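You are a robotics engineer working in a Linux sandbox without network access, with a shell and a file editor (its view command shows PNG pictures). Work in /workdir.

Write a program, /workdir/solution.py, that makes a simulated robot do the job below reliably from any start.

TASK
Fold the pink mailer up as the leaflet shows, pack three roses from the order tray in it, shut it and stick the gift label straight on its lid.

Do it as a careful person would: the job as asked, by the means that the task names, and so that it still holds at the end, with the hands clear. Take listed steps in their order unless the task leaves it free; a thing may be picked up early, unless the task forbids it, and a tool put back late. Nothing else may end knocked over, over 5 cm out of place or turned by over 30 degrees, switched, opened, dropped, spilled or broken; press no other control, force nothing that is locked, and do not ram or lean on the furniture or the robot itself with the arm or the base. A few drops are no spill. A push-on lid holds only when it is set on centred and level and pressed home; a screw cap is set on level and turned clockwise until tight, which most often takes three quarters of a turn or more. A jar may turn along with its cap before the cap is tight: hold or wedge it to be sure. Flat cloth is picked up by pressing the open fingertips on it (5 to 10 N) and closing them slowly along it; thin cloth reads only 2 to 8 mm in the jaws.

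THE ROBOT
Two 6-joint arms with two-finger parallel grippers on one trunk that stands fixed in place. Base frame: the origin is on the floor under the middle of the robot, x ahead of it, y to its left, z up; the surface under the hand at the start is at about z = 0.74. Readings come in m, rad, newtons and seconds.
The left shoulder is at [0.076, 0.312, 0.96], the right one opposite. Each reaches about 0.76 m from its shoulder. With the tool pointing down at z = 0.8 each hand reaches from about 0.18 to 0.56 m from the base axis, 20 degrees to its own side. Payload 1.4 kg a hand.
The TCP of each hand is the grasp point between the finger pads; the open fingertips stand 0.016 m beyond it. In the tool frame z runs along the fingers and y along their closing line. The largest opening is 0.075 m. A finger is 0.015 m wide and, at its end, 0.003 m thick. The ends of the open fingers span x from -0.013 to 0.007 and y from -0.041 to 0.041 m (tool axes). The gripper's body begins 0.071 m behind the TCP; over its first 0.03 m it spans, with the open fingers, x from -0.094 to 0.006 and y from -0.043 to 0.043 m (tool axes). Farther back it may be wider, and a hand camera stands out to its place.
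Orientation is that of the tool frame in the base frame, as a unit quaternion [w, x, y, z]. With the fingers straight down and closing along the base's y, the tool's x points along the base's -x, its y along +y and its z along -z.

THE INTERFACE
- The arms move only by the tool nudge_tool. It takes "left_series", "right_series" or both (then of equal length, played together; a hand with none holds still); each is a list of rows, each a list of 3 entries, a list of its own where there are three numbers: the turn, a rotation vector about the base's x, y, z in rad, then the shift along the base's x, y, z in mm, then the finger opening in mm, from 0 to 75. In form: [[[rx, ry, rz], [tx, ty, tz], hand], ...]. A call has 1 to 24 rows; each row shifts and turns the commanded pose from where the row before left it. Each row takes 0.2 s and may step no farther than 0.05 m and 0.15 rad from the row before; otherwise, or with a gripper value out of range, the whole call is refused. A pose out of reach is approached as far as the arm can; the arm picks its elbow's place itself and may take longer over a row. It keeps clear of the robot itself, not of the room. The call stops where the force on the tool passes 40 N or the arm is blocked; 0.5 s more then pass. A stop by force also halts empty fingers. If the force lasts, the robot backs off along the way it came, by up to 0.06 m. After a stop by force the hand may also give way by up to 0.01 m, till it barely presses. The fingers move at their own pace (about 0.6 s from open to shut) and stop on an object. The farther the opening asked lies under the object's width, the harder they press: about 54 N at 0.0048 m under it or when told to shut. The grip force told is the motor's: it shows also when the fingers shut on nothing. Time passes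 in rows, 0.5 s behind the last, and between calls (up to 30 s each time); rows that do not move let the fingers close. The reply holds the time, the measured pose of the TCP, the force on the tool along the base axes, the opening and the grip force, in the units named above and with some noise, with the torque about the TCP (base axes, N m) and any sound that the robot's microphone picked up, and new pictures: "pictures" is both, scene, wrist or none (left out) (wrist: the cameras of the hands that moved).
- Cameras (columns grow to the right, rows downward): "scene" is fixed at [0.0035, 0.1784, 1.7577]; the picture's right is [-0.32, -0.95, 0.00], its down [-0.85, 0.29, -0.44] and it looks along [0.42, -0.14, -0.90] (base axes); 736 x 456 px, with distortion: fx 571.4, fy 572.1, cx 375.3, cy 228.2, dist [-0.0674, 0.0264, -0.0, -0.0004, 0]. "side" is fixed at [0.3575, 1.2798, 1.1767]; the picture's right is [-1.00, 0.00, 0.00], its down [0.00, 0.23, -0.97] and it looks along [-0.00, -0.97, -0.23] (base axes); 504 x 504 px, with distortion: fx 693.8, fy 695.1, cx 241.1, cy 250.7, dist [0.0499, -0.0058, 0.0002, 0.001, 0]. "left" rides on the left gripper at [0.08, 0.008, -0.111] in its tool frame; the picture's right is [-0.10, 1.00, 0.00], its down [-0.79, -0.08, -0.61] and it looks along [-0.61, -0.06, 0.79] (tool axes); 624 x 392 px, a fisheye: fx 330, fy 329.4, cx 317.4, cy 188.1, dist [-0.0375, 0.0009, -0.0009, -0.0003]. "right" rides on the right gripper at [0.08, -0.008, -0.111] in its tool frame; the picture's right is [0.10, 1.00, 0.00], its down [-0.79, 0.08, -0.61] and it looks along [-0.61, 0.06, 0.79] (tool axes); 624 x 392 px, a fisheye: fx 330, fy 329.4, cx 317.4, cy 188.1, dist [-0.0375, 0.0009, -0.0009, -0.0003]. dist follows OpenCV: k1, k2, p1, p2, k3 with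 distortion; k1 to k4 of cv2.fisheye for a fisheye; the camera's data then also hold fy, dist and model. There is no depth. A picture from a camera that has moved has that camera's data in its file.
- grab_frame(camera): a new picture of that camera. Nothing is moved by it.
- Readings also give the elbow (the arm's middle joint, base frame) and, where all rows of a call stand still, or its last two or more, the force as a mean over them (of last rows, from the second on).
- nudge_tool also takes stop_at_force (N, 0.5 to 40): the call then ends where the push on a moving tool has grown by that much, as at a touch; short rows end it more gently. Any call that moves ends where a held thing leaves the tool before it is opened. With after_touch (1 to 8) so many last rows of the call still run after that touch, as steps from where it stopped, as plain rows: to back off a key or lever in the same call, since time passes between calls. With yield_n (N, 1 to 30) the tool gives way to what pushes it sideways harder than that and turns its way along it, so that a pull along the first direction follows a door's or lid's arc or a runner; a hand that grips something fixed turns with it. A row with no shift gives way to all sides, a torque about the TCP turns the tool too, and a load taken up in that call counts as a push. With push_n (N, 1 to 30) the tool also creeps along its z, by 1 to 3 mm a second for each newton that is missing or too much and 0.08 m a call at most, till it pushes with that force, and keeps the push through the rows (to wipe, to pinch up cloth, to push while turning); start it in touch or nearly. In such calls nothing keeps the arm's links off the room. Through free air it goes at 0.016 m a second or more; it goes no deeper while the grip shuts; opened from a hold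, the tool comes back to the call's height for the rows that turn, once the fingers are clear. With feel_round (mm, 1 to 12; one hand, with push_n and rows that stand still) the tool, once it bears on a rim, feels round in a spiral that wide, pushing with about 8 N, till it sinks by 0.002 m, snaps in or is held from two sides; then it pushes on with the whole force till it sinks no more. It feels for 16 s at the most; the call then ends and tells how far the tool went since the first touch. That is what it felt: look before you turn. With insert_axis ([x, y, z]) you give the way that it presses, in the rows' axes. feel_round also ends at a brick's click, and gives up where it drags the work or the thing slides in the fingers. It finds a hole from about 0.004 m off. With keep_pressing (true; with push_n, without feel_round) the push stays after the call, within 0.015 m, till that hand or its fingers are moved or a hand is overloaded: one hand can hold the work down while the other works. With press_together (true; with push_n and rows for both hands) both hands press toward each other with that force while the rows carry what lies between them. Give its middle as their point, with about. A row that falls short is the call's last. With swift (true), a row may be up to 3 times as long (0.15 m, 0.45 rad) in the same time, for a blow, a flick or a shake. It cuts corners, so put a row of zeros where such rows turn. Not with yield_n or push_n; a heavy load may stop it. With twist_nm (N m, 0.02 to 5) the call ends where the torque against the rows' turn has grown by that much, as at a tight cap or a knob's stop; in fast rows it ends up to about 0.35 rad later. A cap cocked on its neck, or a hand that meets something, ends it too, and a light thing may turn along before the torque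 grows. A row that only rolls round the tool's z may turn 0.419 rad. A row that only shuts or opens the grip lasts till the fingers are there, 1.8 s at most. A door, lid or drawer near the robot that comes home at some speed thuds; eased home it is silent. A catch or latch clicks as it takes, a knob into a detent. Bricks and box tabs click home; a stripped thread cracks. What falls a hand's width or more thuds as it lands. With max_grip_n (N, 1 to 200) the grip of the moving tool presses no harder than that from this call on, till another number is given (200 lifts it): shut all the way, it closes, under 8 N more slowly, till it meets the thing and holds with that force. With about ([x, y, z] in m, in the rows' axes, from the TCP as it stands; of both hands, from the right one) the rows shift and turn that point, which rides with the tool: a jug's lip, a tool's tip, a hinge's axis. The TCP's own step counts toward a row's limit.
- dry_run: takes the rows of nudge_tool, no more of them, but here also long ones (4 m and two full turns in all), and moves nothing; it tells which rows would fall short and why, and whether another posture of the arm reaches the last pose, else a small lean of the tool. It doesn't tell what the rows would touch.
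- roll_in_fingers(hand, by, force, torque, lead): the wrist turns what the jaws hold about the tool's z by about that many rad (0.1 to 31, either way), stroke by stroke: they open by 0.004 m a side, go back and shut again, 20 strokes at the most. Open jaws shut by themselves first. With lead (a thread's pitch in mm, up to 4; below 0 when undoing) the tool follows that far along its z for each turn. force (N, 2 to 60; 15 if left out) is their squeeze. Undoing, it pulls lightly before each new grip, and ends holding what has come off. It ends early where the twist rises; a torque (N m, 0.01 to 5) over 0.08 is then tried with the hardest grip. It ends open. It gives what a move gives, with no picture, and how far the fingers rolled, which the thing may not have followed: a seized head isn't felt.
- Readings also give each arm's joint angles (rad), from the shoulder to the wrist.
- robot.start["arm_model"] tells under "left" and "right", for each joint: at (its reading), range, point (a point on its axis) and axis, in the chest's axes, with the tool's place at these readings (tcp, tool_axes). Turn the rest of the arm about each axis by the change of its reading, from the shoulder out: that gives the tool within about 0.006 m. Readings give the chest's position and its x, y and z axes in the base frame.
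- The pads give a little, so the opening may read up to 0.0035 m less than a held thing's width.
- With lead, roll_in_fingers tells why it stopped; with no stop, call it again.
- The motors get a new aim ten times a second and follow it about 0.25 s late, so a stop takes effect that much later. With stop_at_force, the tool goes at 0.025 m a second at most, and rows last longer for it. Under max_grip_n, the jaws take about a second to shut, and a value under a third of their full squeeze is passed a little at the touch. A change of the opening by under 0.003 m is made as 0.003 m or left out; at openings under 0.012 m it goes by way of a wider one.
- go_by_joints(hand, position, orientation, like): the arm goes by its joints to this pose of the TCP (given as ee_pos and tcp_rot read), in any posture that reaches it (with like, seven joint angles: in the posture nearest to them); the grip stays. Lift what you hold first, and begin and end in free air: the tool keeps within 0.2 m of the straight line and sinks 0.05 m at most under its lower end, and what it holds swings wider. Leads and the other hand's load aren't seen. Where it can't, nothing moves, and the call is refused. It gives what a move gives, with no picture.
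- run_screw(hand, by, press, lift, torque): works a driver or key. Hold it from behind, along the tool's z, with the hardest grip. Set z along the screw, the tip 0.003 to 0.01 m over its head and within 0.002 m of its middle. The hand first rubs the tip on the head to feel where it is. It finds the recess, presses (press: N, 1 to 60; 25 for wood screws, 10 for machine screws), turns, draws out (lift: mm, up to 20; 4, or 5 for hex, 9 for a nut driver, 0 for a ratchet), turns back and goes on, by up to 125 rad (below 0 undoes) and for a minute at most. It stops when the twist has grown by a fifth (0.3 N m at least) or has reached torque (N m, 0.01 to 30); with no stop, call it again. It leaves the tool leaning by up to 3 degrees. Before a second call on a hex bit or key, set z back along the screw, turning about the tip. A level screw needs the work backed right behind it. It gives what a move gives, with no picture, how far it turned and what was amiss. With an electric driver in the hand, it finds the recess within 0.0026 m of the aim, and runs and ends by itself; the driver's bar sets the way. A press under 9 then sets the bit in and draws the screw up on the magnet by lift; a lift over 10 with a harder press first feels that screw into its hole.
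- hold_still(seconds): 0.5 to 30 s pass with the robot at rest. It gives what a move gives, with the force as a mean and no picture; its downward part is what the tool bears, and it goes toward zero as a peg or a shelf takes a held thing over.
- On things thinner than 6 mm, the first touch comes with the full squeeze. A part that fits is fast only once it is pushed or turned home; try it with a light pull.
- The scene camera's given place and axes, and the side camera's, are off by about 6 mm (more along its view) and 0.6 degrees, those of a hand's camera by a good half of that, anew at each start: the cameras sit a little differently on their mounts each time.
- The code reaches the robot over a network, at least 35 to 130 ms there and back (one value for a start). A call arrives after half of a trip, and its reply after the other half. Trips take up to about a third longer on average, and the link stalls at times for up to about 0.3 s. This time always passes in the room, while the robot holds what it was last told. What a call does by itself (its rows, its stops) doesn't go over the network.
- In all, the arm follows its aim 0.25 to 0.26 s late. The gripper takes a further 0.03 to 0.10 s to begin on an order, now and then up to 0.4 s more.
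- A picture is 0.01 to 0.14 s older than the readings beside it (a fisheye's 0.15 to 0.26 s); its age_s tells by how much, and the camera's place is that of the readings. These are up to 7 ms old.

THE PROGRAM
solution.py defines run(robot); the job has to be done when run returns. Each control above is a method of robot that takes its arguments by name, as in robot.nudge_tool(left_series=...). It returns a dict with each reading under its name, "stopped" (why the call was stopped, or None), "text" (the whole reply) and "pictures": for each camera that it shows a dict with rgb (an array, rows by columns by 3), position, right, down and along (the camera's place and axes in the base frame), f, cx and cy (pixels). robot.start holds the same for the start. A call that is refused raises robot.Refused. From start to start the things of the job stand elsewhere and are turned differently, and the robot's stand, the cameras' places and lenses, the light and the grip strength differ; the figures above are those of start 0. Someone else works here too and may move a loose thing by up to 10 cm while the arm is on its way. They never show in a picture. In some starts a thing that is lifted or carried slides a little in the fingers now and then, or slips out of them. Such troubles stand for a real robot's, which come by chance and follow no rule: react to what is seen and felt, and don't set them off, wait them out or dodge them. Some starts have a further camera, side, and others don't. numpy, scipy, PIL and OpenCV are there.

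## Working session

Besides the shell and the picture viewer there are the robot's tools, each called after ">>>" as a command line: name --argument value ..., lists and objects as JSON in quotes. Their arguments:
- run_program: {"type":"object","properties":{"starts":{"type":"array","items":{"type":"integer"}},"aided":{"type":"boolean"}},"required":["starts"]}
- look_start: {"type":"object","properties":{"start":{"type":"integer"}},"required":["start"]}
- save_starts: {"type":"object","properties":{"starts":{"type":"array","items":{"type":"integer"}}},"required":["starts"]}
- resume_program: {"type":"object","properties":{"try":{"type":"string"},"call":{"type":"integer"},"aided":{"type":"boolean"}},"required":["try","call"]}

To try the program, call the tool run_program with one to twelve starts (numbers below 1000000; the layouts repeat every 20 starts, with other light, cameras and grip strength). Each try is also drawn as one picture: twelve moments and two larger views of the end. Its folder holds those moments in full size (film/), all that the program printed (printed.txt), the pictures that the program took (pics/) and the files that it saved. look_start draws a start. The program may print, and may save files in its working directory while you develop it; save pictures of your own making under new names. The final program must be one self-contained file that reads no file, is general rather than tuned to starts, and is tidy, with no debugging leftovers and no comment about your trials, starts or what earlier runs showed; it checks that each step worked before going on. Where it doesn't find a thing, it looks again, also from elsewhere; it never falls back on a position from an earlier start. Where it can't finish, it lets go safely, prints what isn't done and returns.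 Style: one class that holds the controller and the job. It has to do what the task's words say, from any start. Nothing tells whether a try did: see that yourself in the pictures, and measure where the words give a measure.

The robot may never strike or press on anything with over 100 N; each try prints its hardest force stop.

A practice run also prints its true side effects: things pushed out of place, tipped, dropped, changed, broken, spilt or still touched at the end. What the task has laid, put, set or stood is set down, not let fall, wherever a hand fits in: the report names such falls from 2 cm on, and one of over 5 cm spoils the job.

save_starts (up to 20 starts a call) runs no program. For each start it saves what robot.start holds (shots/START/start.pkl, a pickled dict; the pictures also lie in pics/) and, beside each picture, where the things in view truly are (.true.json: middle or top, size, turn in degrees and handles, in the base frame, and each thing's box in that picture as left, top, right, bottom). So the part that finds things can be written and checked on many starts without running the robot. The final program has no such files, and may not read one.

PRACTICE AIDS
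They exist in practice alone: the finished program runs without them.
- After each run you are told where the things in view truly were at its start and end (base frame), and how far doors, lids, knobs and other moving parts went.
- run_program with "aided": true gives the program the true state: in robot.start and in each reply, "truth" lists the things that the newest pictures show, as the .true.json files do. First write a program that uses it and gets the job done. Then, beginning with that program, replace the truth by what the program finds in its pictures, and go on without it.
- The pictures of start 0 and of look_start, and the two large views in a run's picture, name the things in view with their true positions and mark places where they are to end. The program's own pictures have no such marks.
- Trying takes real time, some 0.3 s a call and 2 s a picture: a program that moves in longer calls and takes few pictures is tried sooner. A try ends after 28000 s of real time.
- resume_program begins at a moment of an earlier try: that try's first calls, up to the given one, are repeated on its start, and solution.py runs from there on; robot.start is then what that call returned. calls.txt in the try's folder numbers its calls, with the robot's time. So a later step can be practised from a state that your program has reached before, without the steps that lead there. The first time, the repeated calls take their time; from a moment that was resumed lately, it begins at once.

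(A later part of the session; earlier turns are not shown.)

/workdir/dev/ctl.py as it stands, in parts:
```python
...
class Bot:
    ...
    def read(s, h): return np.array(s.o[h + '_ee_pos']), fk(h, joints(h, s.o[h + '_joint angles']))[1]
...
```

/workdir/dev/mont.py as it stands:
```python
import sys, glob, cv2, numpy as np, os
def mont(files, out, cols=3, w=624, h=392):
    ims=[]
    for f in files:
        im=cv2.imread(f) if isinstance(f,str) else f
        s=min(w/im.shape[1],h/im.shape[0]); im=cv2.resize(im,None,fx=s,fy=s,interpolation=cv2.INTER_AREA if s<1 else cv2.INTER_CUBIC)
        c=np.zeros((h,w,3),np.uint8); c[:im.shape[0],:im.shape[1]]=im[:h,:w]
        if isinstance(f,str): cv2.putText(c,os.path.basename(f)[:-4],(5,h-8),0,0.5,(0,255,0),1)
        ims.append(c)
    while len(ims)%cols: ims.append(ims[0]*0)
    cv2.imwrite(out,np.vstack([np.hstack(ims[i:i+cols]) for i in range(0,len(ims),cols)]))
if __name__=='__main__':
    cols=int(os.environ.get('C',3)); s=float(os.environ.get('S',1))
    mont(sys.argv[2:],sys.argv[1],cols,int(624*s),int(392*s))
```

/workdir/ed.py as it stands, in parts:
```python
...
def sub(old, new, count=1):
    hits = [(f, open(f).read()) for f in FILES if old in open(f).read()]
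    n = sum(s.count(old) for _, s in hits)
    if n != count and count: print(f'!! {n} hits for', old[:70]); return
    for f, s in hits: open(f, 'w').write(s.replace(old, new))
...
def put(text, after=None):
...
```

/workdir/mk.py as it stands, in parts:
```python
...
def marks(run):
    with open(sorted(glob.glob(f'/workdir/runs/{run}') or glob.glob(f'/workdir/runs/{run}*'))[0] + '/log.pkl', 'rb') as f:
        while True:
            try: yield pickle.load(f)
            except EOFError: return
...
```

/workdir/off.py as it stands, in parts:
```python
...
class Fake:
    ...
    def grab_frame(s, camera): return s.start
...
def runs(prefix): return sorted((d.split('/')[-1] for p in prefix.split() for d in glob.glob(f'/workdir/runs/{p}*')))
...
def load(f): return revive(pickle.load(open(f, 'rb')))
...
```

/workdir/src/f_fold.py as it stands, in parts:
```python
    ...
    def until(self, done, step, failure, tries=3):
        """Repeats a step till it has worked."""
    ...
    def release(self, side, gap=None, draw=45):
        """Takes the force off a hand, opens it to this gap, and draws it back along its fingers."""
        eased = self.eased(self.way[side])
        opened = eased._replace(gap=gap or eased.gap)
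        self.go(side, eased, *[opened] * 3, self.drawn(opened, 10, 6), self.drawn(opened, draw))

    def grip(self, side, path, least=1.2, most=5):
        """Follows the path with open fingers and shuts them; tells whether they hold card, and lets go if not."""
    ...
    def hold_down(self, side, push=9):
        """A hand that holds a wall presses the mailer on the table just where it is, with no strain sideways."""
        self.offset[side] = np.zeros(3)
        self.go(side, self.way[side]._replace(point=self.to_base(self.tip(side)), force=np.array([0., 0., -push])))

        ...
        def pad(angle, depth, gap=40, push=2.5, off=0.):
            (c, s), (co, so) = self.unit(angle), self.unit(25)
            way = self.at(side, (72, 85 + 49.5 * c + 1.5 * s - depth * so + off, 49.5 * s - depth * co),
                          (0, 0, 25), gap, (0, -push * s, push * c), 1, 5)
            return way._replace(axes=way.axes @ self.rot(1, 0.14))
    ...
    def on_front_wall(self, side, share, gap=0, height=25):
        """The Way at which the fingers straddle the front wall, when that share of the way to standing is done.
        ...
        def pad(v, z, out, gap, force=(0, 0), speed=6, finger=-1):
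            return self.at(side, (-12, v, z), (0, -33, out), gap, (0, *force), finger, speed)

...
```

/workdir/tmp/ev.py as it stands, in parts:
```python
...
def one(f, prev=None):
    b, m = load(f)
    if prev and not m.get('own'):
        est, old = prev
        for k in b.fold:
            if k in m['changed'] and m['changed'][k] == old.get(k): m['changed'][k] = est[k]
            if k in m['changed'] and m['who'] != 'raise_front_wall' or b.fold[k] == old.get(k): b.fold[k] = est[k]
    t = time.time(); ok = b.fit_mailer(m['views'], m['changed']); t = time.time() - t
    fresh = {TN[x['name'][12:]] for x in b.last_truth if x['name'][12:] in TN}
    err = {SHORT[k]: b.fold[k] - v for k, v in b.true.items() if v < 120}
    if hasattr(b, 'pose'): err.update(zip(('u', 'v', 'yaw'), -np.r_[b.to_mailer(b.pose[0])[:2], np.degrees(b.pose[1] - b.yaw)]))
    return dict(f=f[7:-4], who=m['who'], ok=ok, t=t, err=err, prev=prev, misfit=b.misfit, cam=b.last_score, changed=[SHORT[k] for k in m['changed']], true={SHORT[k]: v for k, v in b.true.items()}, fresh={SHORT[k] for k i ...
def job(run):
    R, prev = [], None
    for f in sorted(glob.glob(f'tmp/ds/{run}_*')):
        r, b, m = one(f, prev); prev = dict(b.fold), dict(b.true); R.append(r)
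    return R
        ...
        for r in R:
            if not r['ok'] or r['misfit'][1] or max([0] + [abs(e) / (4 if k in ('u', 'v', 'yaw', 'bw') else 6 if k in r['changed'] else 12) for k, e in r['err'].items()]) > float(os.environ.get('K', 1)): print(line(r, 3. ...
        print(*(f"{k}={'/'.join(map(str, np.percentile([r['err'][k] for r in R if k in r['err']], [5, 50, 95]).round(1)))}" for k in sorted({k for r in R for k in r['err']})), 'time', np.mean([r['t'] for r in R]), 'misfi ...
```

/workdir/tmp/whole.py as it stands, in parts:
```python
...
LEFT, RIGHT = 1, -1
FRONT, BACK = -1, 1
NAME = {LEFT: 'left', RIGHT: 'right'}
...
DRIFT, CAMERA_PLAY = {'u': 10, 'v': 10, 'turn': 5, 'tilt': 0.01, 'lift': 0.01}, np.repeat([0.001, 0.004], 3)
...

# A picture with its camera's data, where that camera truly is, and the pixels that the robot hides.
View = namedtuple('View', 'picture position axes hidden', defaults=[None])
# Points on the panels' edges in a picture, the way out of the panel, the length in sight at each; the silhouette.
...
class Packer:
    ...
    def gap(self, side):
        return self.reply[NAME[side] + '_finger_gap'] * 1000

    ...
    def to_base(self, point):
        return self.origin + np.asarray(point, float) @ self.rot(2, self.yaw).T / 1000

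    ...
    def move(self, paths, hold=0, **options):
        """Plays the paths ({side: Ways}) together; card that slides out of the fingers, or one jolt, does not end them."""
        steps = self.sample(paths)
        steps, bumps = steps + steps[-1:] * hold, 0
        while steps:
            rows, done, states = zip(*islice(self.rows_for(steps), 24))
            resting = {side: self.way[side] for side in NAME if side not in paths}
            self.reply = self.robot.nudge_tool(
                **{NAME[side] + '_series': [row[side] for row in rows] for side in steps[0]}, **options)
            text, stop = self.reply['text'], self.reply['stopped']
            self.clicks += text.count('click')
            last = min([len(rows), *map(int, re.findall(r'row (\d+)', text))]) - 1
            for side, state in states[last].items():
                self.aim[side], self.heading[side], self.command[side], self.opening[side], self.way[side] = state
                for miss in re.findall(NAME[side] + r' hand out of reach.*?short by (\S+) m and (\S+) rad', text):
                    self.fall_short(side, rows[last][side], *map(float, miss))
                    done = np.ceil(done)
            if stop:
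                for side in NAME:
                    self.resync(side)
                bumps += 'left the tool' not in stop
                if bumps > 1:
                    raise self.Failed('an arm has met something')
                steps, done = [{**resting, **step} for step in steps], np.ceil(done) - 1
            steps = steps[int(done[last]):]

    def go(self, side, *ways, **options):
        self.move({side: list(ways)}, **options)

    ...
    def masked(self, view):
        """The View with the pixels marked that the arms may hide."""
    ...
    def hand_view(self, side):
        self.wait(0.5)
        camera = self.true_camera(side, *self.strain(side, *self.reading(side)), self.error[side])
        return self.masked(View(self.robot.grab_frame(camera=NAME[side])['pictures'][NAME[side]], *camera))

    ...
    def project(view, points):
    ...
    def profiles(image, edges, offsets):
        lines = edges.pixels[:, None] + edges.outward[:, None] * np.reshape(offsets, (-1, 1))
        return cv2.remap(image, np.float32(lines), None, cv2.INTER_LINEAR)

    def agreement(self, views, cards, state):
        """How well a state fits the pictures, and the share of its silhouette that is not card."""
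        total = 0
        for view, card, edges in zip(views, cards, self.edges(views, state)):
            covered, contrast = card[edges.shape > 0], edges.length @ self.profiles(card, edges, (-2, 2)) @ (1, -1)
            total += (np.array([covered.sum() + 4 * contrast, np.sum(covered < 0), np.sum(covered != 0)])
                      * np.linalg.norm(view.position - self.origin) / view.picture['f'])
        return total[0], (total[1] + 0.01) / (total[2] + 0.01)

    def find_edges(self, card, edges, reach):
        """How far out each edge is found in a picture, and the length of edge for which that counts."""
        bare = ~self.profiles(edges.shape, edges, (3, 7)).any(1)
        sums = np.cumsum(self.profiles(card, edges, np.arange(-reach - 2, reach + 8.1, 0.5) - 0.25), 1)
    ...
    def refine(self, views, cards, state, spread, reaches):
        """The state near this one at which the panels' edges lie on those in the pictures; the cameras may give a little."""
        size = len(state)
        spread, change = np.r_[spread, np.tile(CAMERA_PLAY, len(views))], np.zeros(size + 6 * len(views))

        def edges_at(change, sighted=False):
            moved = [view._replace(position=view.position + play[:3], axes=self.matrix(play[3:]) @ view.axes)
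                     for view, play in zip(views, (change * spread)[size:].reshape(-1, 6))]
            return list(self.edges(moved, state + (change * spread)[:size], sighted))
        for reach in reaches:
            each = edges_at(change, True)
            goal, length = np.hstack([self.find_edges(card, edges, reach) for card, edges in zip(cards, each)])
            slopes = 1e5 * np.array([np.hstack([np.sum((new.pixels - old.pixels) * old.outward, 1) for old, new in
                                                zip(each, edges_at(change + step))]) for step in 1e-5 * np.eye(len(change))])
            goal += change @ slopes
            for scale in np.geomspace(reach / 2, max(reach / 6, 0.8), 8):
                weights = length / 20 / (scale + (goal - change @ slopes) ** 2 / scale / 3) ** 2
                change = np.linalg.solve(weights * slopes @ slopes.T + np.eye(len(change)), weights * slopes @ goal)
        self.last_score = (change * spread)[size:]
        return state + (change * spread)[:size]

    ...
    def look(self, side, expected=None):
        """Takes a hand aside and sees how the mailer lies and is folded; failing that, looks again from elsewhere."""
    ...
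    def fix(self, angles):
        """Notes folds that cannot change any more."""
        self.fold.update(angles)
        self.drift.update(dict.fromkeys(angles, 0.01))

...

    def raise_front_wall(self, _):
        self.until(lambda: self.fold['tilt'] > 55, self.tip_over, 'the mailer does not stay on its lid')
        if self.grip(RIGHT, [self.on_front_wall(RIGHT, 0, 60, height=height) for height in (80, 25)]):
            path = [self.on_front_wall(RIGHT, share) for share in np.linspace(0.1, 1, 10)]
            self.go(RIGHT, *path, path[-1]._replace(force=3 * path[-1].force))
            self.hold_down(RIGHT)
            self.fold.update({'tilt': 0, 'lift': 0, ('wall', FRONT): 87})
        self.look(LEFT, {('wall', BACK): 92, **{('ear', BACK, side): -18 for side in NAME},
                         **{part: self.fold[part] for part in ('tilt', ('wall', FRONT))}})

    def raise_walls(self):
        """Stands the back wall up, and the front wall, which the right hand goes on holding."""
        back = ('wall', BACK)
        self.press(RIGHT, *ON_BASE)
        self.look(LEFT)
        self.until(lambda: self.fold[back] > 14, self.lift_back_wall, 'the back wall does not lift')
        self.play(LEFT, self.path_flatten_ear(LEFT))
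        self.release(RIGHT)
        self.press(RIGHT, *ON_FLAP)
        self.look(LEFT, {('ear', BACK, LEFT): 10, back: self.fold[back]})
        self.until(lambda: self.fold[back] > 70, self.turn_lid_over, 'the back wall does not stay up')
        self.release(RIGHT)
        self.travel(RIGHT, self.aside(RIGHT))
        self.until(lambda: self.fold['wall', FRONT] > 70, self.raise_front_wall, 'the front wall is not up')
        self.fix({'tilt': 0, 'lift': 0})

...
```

View /workdir/tmp/a.png

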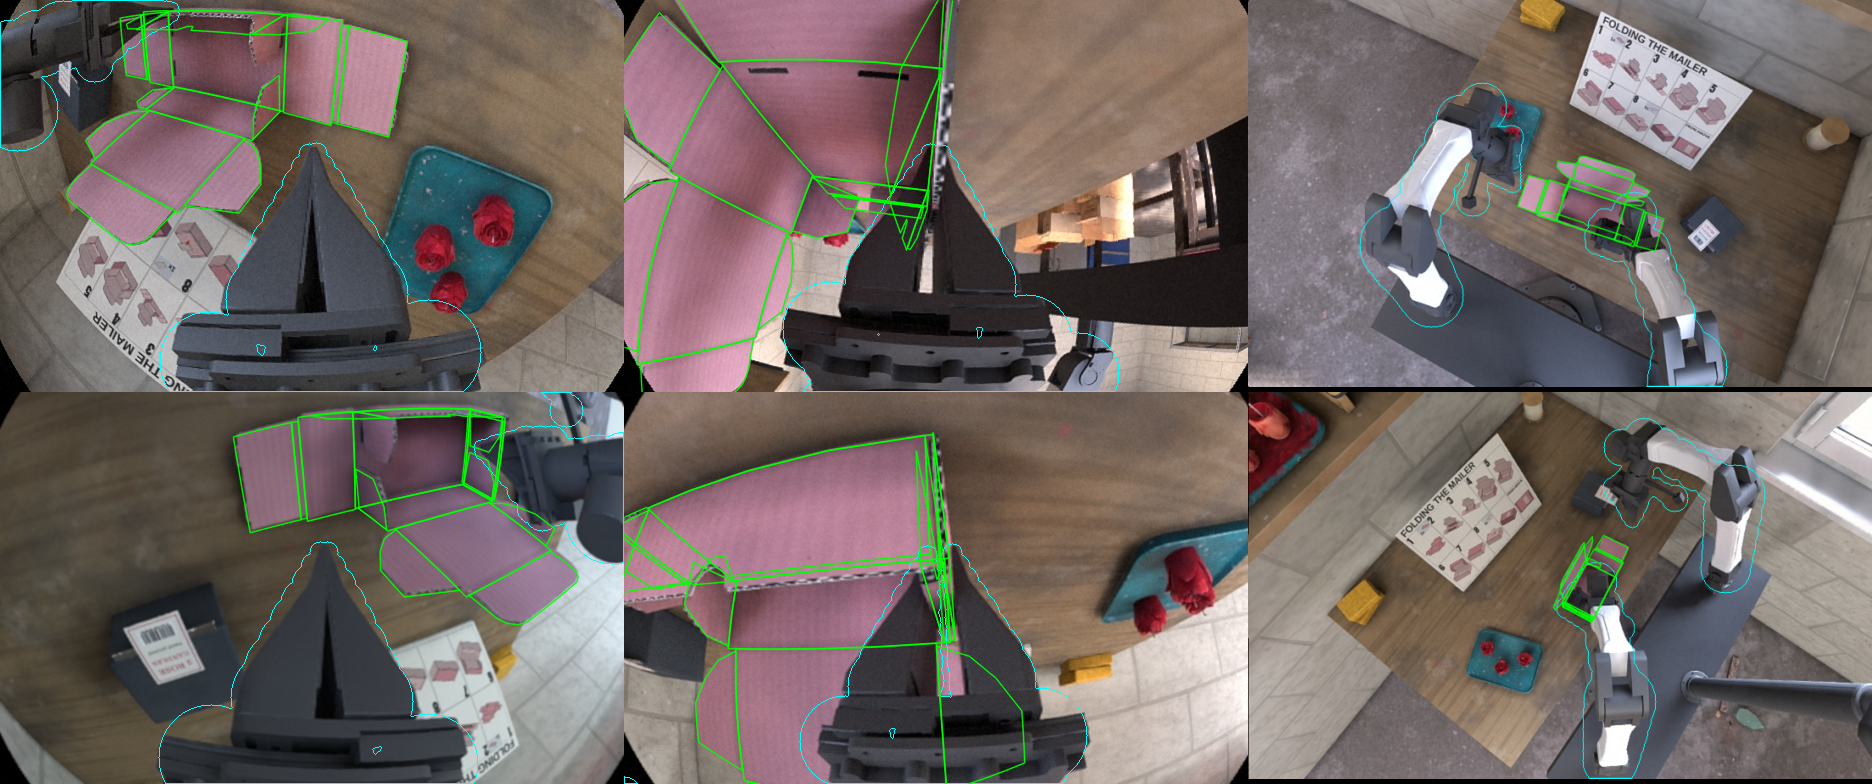

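```bash
cd /workdir && cat > tmp/ds.py <<'EOF'
from off import *
import os
os.makedirs('tmp/ds', exist_ok=True)
for run in runs(sys.argv[1]):
    p = None
    for m in marks(run):
        if p: p['post'] = m['state']['fold']; pickle.dump(p, open(f"tmp/ds/{run}_{p['n']:03d}_{p['who']}.pkl", 'wb')); p = None
        if m['tag'] == 'fit': m['state'].pop('rests', 0); p = m
EOF
rm tmp/ds/*; ./py tmp/ds.py "076 078 081"
cat > tmp/e.py <<'EOF'
from ed import *
s=open('tmp/ev.py').read()
a=s.index("    if prev and not"); c=s.index("    t = time.time(); ok")
s=s[:a]+'''    if m['who'] in ('tip_over', 'raise_front_wall'): m['changed'].update({('ear', BACK, h): -18 for h in NAME})
    if m['who'] == 'raise_front_wall': m['changed'].pop(('wall', FRONT), 0); m['changed'].pop('lift', 0)
    for h in NAME:
        if not m.get('own') and b.true.get(('top', h), 0) > 78 and m['who'] != 'roll_side_wall': b.fix({('outer', h): 90, ('top', h): 80, ('inner', h): 99, ('ear', BACK, h): 90, ('ear', FRONT, h): 90})
    if b.fold['wall', FRONT] > 70: b.fix({('wall', FRONT): 88})
    if prev:
        est, old = prev
        for k in b.fold:
            if k in m['changed'] and m['changed'][k] == old.get(k): m['changed'][k] = est[k]
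            if k not in b.drift and (k in m['changed'] and m['who'] != 'raise_front_wall' or b.fold[k] == old.get(k)): b.fold[k] = est[k]
    exec(os.environ.get('X', ''))
'''+s[c:]
s=s.replace("dict(b.fold), dict(b.true)","dict(b.fold), m['post']")
s=s.replace("if not r['ok'] or r['misfit'][1] or max(","if 'side_wall' not in r['who'] and 'tip_' not in r['who'] and max(")
s=s.replace("[5, 50, 95]","[2, 50, 98]").replace("for k in sorted({k for r in R for k in r['err']}))","for k in 'u v yaw bw l tk llw rlw lbe rbe lfe rfe'.split())")
open('tmp/ev.py','w').write(s)
put('''
    def agreement(self, views, cards, state):
        """How well a state fits the pictures, and the share of its silhouette that is not card."""
        total = 0
        for view, card, edges in zip(views, cards, self.edges(views, state)):
            crowd = np.maximum(1 - cdist(edges.pixels, edges.pixels) / 7, 0) @ edges.length / 7
            contrast = edges.length / np.maximum(crowd, 1) @ self.profiles(card, edges, (-2, 2)) @ (1, -1)
            covered = card[edges.shape > 0]
            total += (np.array([covered.sum() + 4 * contrast, np.sum(covered < 0), np.sum(covered != 0)])
                      * np.linalg.norm(view.position - self.origin) / view.picture['f'] / view.play)
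        return total[0], (total[1] + 0.01) / (total[2] + 0.01)
''')
sub("np.r_[spread, np.tile(CAMERA_PLAY, len(views))]", "np.r_[spread, np.kron([view.play for view in views], CAMERA_PLAY)]")
sub("""where that camera truly is, and the pixels that the robot hides.
View = namedtuple('View', 'picture position axes hidden', defaults=[None])""", """where that camera is, the pixels that the robot hides, and how unsure that place is.
View = namedtuple('View', 'picture position axes hidden play', defaults=[None, 1])""")
sub("""        return self.masked(View(self.robot.grab_frame(camera=NAME[side])['pictures'][NAME[side]], *camera))""",
"""        picture = self.robot.grab_frame(camera=NAME[side])['pictures'][NAME[side]]
        return self.masked(View(picture, *camera, play=4 if self.way[side].force.any() else 1))""")
put('''
    def raise_front_wall(self, _):
        self.until(lambda: self.fold['tilt'] > 55, self.tip_over, 'the mailer does not stay on its lid')
        if self.grip(RIGHT, [self.on_front_wall(RIGHT, 0, 60, height=height) for height in (80, 25)]):
            path = [self.on_front_wall(RIGHT, share) for share in np.linspace(0.1, 1, 10)]
            self.go(RIGHT, *path, path[-1]._replace(force=3 * path[-1].force))
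            self.hold_down(RIGHT)
            self.fold.update({'tilt': 0, 'lift': 0, ('wall', FRONT): 88})
        expected = {'tilt': self.fold['tilt'], ('wall', BACK): 84, **{('ear', BACK, side): -18 for side in NAME}}
        if self.gap(RIGHT) < 1.2:
            self.release(RIGHT, 40, 80)
            self.fold['wall', FRONT], expected['wall', FRONT] = 0, 45
        self.look(LEFT, expected)
''')
sub("self.fix({'tilt': 0, 'lift': 0})", "self.fix({'tilt': 0, 'lift': 0, ('wall', FRONT): 88})")
sub("if bumps > 1:", "if bumps > 2:"); sub("or one jolt, does not end them", "or a jolt, does not end them")
EOF
PYTHONPATH=. python3 tmp/e.py; ls tmp/ds | wc -l
time X="if any(w.force.any() for w in b.way.values()): m['views'][1] = m['views'][1]._replace(play=4)" K=1.3 ./py tmp/ev.py 078_start1 081 2>&1 | cut -c1-320
```

```text
748
081s24_175_turn_lid_over 1 0.00/0 riw=-0+4 rbe*=-41+13
081s24_593_shut_lid 1 0.02/0 l*=92+29 tk*=88-41
081s24_600_shut_mailer 1 0.02/0 l?=92+29 tk?=88-41
081s26_552_make_room 1 0.03/0 u=0+6
081s26_632_shut_lid 1 0.03/0 l*=66+53 tk*=104-30
081s26_639_shut_mailer 1 0.02/0 l?=65+53 tk?=104-30
081s30_615_shut_lid 1 0.03/0 llw=96-4 l*=91-8
081s36_191_turn_lid_over 1 0.00/0 rbe*=-38+15
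081s36_642_shut_lid 1 0.03/0 l*=92-8 tk*=88+25
081s36_649_shut_mailer 1 0.02/0 l?=92-9 tk?=88+25
081s37_588_shut_lid 1 0.03/0 l*=91+22
081s37_595_shut_mailer 1 0.03/0 fw?=92-4 l?=92+22
081s39_178_turn_lid_over 1 0.01/0 rbe*=-41+22
081s39_596_shut_lid 1 0.01/0 l*=91+27 tk*=88-37
081s39_603_shut_mailer 1 0.01/0 l?=92+26 tk?=88-37
u=-1.3/0.9/3.3 v=-2.1/0.1/1.9 yaw=-0.6/0.0/0.8 bw=-2.3/0.2/2.5 l=-6.2/-0.1/3.1 tk=-4.4/2.1/5.7 llw=-2.1/0.4/3.4 rlw=-1.2/0.9/5.1 lbe=-6.3/0.5/5.3 rbe=-4.7/0.5/12.1 lfe=-1.6/0.4/11.1 rfe=-2.0/0.4/4.3 time 1.4292826191071542 misfit [1.5 2.6 3.9]
real	6m21.521s
user	10m35.244s
sys	1m17.714s
```

```bash
cd /workdir && for s in 21 24 26 28 30 36 37 39; do echo $s; awk '/LOOK lower_lid/{f=1} /== shut_mailer/{f=0} f' runs/081_start$s/log.txt | grep -v "release\|LOOK shut_mailer" | sed 's/label=\S*//' | cut -c1-130; done;  ./py tmp/ev.py -v 081s26_632 081s30_615 081s36_642 2>&1 | cut -c1-100
```

```text
21
599 LOOK lower_lid  => ok 0.04/0 l=37 tk=63 [-1,-1,0]
   !! 602 ['stopped in row 14 (right hand): the force on the tool passed its limit at 46 N (the readings are from after the stop);
603 play r [-5,-8,95] d=[0,0,-2] F=[0,0,-1] g=60.7 fw=89 l=91  tk=88
609 LOOK shut_lid  => ok 0.01/0 bw=99 l=94 tk=82 [-6,-1,0]
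611 travel box=[-5,-1,0]
24
583 LOOK lower_lid  => ok 0.03/0 l=39 tk=60 [-1,0,0]
587 play r [-4,-7,97] d=[1,1,0] F=[1,0,-3] g=59.7 box=[4,0,2] bw=90 fw=89 l=92  tk=88
588 travel box=[4,-1,2] bw=91
593 LOOK shut_lid  => ok 0.02/0 l=91 tk=85 [-1,-1,0]
595 travel fw=91
26
612 LOOK lower_lid  => ok 0.05/0 l=39 tk=63 [1,1,0]
616 play r [-4,-9,96] d=[2,-1,-1] F=[0,0,-2] g=58.9 box=[3,1,1] l=62 tk=104
617 travel box=[5,-1,3] bw=90 fw=89 l=43 tk=68
622 LOOK shut_lid  => ok 0.06/0 l=40 tk=73 [2,1,0]
626 play r [-3,-8,100] d=[2,0,3] F=[0,1,-2] g=58.9 l=66 tk=104
627 travel bw=91
632 LOOK shut_lid  => ok 0.05/0 l=87 tk=89 [2,2,0]
634 travel fw=93
28
585 LOOK lower_lid  => ok 0.04/0 l=40 tk=60 [0,-1,0]
589 play r [-1,-7,98] d=[2,1,0] F=[1,-1,-2] g=60.6 box=[3,-1,1] fw=89 l=92  tk=88
595 LOOK shut_lid  => ok 0.02/0 l=85 tk=90 [0,0,0]
600 play r [0,-8,98] d=[2,0,0] F=[0,-1,-2] g=59.9 box=[16,3,9] 
606 LOOK shut_lid  => ok 0.02/0 l=92 tk=84 [0,-1,1]
608 travel fw=88
30
605 LOOK lower_lid  => ok 0.04/0 l=38 tk=63 [0,1,0]
609 play r [-5,-9,95] d=[0,-1,-2] F=[0,-1,-2] g=59.0 box=[1,1,0] fw=89 l=91  lfe=91 tk=88
610 travel box=[1,1,1]
615 LOOK shut_lid  => ok 0.03/0 l=100 tk=76 [0,2,0]
617 travel fw=90 l=92
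36
621 LOOK lower_lid box=[0,0,0] => ok 0.04/0 l=38 tk=64 [0,0,0]
625 play r [-5,-8,101] d=[-1,0,3] F=[0,-1,-2] g=60.3 fw=89 l=92  tk=88
631 LOOK shut_lid  => ok 0.03/0 l=85 tk=90 [-1,1,0]
636 play r [-4,-7,100] d=[-1,1,2] F=[0,-1,-1] g=60.5 box=[5,1,3] bw=92 
637 travel box=[5,1,2] bw=91
642 LOOK shut_lid  => ok 0.03/0 l=93 tk=82 [0,0,0]
37
568 LOOK lower_lid  => ok 0.04/0 l=38 tk=63 [-2,0,0]
572 play r [2,-7,99] d=[7,1,1] F=[0,-1,-2] g=59.0 box=[-1,1,0] bw=90 l=55 tk=69
573 travel box=[1,-1,2] l=42 tk=68
578 LOOK shut_lid  => ok 0.04/0 l=39 tk=72 [-2,0,-1]
579 travel box=[-2,0,0]
582 play r [-3,-9,95] d=[1,-1,-2] F=[0,-1,-2] g=60.1 fw=89 l=91  tk=88
583 travel bw=91
588 LOOK shut_lid  => ok 0.03/0 l=90 tk=85 [-1,-1,0]
590 travel box=[-2,-1,0] fw=92 l=92
39
586 LOOK lower_lid  => ok 0.03/0 l=38 tk=65 [-1,-2,0]
590 play r [-3,-8,97] d=[1,0,0] F=[0,-1,-2] g=59.5 box=[0,-2,1] bw=90 fw=89 l=91  tk=88
591 travel bw=91
596 LOOK shut_lid  => ok 0.02/0 l=93 tk=82 [0,-1,0]
598 travel bw=90 fw=88 l=92
081s26_632_shut_lid 1 0.05/0 bw=91+3 rlw?=97+3 l*=66-28 [-0.7 -0.2 -0.   0.1  2.8  0.8  0.7  0.2  0.
081s30_615_shut_lid 1 0.03/0 bw=91+4 llw=96-4 l*=91-9 tk*=88+3 [-0.3 -0.4 -0.5 -2.4  1.8 -1.9  0.4  
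081s36_642_shut_lid 1 0.03/0 l*=92-8 [ 0.2 -0.3 -0.4 -1.4 -1.2 -1.6 -0.2  0.2  1.6 -1.2 -1.3  0.1  0
```

View /workdir/tmp/a.png

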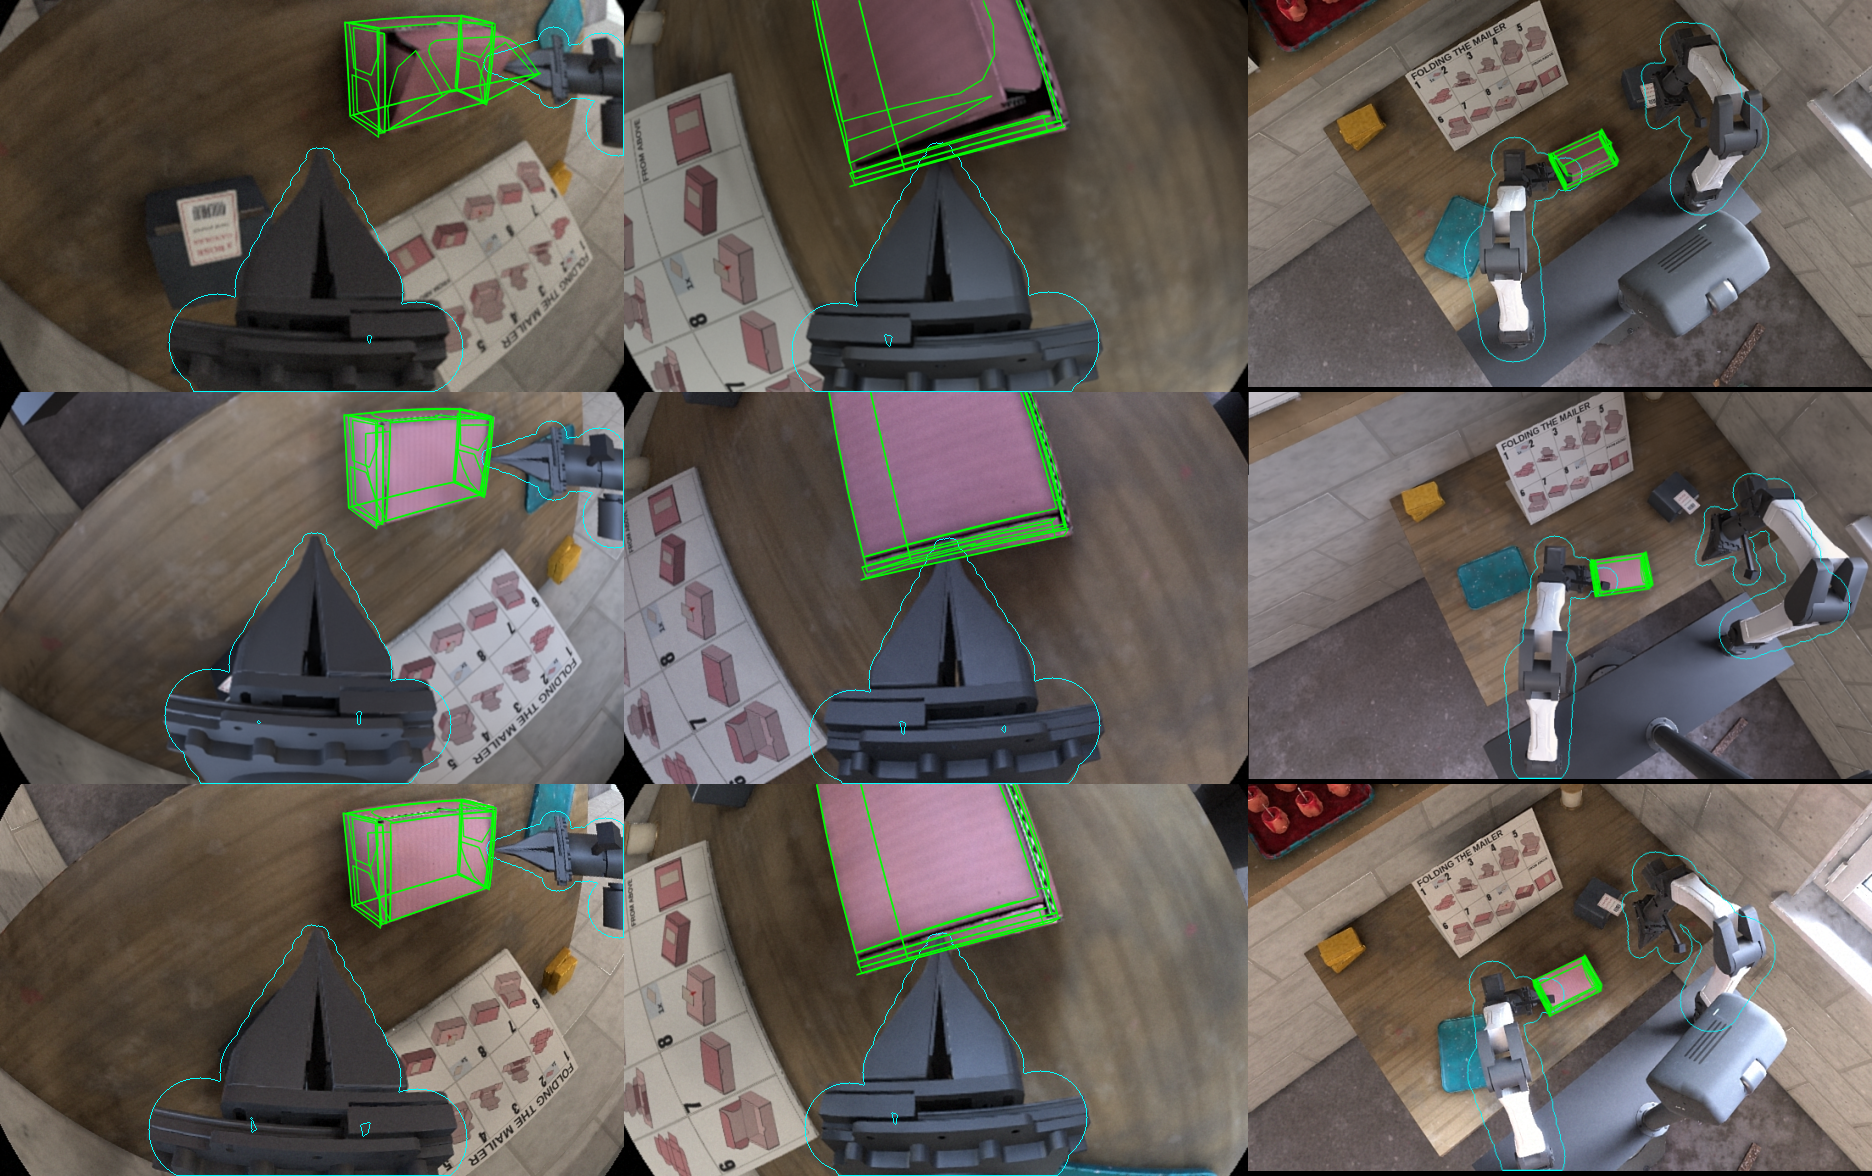

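```bash
cd /workdir && for s in 21 26 30 36 37 39; do grep " roses " runs/081_start$s/log.txt | tail -1; done; cat > tmp/t2.py <<'EOF'
from off import *
import os
os.makedirs('tmp/ros',exist_ok=True); os.system('rm tmp/lab/*')
for run in runs('081'):
    for m in marks(run):
        if m['tag']=='at' and m['who'] in ('stick_label','pack_rose'):
            m['state'].pop('rests',0); pickle.dump(m,open(f"tmp/{'lab' if m['who']=='stick_label' else 'ros'}/{run}_{m['n']}.pkl",'wb'))
ims=[]
def crop(b,v,r=95,z=50):
    c=np.int32(b.project(v,b.to_base((0,0,z)))); im=np.pad(v.picture['rgb'][...,::-1],((200,200),(200,200),(0,0)))
    return cv2.resize(im[c[1]+200-r:c[1]+200+r,c[0]+200-r:c[0]+200+r],(380,380))
for n in (612,622,632):
    b,m=load(glob.glob(f'tmp/ds/081_start26_{n}*')[0]); ims.append(crop(b,m['views'][0]))
b,m=load(glob.glob(f'tmp/ds/081_start26_639*')[0]); ims.append(crop(b,m['views'][0]))
for f in sorted(glob.glob('tmp/ros/081_start2[48]*')):
    b,m=load(f); ims.append(crop(b,m['view'],130))
mont(ims,'tmp/a.png',4,380,380)
EOF
./py tmp/t2.py
```

```text
452 roses ['[-9,-46]', '[20,3]', '[-13,38]'] true ['[22,1,0]', '[-8,-49,0]', '[-7,39,0]']
463 roses ['[-13,-49]', '[22,-2]', '[-15,40]'] true ['[23,2,0]', '[-11,-48,0]', '[-9,45,0]']
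439 roses ['[22,0]', '[-9,-46]', '[-8,41]'] true ['[25,3,0]', '[-8,-47,0]', '[-7,41,0]']
472 roses ['[-13,-44]', '[-32,44]', '[25,1]', '[-37,-17]', '[-1,60]'] true ['[26,0,0]', '[-7,-47,0]', '[-9,48,0]']
421 roses ['[10,-32]', '[-1,41]', '[28,3]'] true ['[30,4,0]', '[9,-34,0]', '[-2,40,0]']
435 roses ['[-14,43]', '[-15,-42]', '[28,-1]', '[-45,58]'] true ['[29,1,0]', '[-16,-42,0]', '[-13,43,0]']
```

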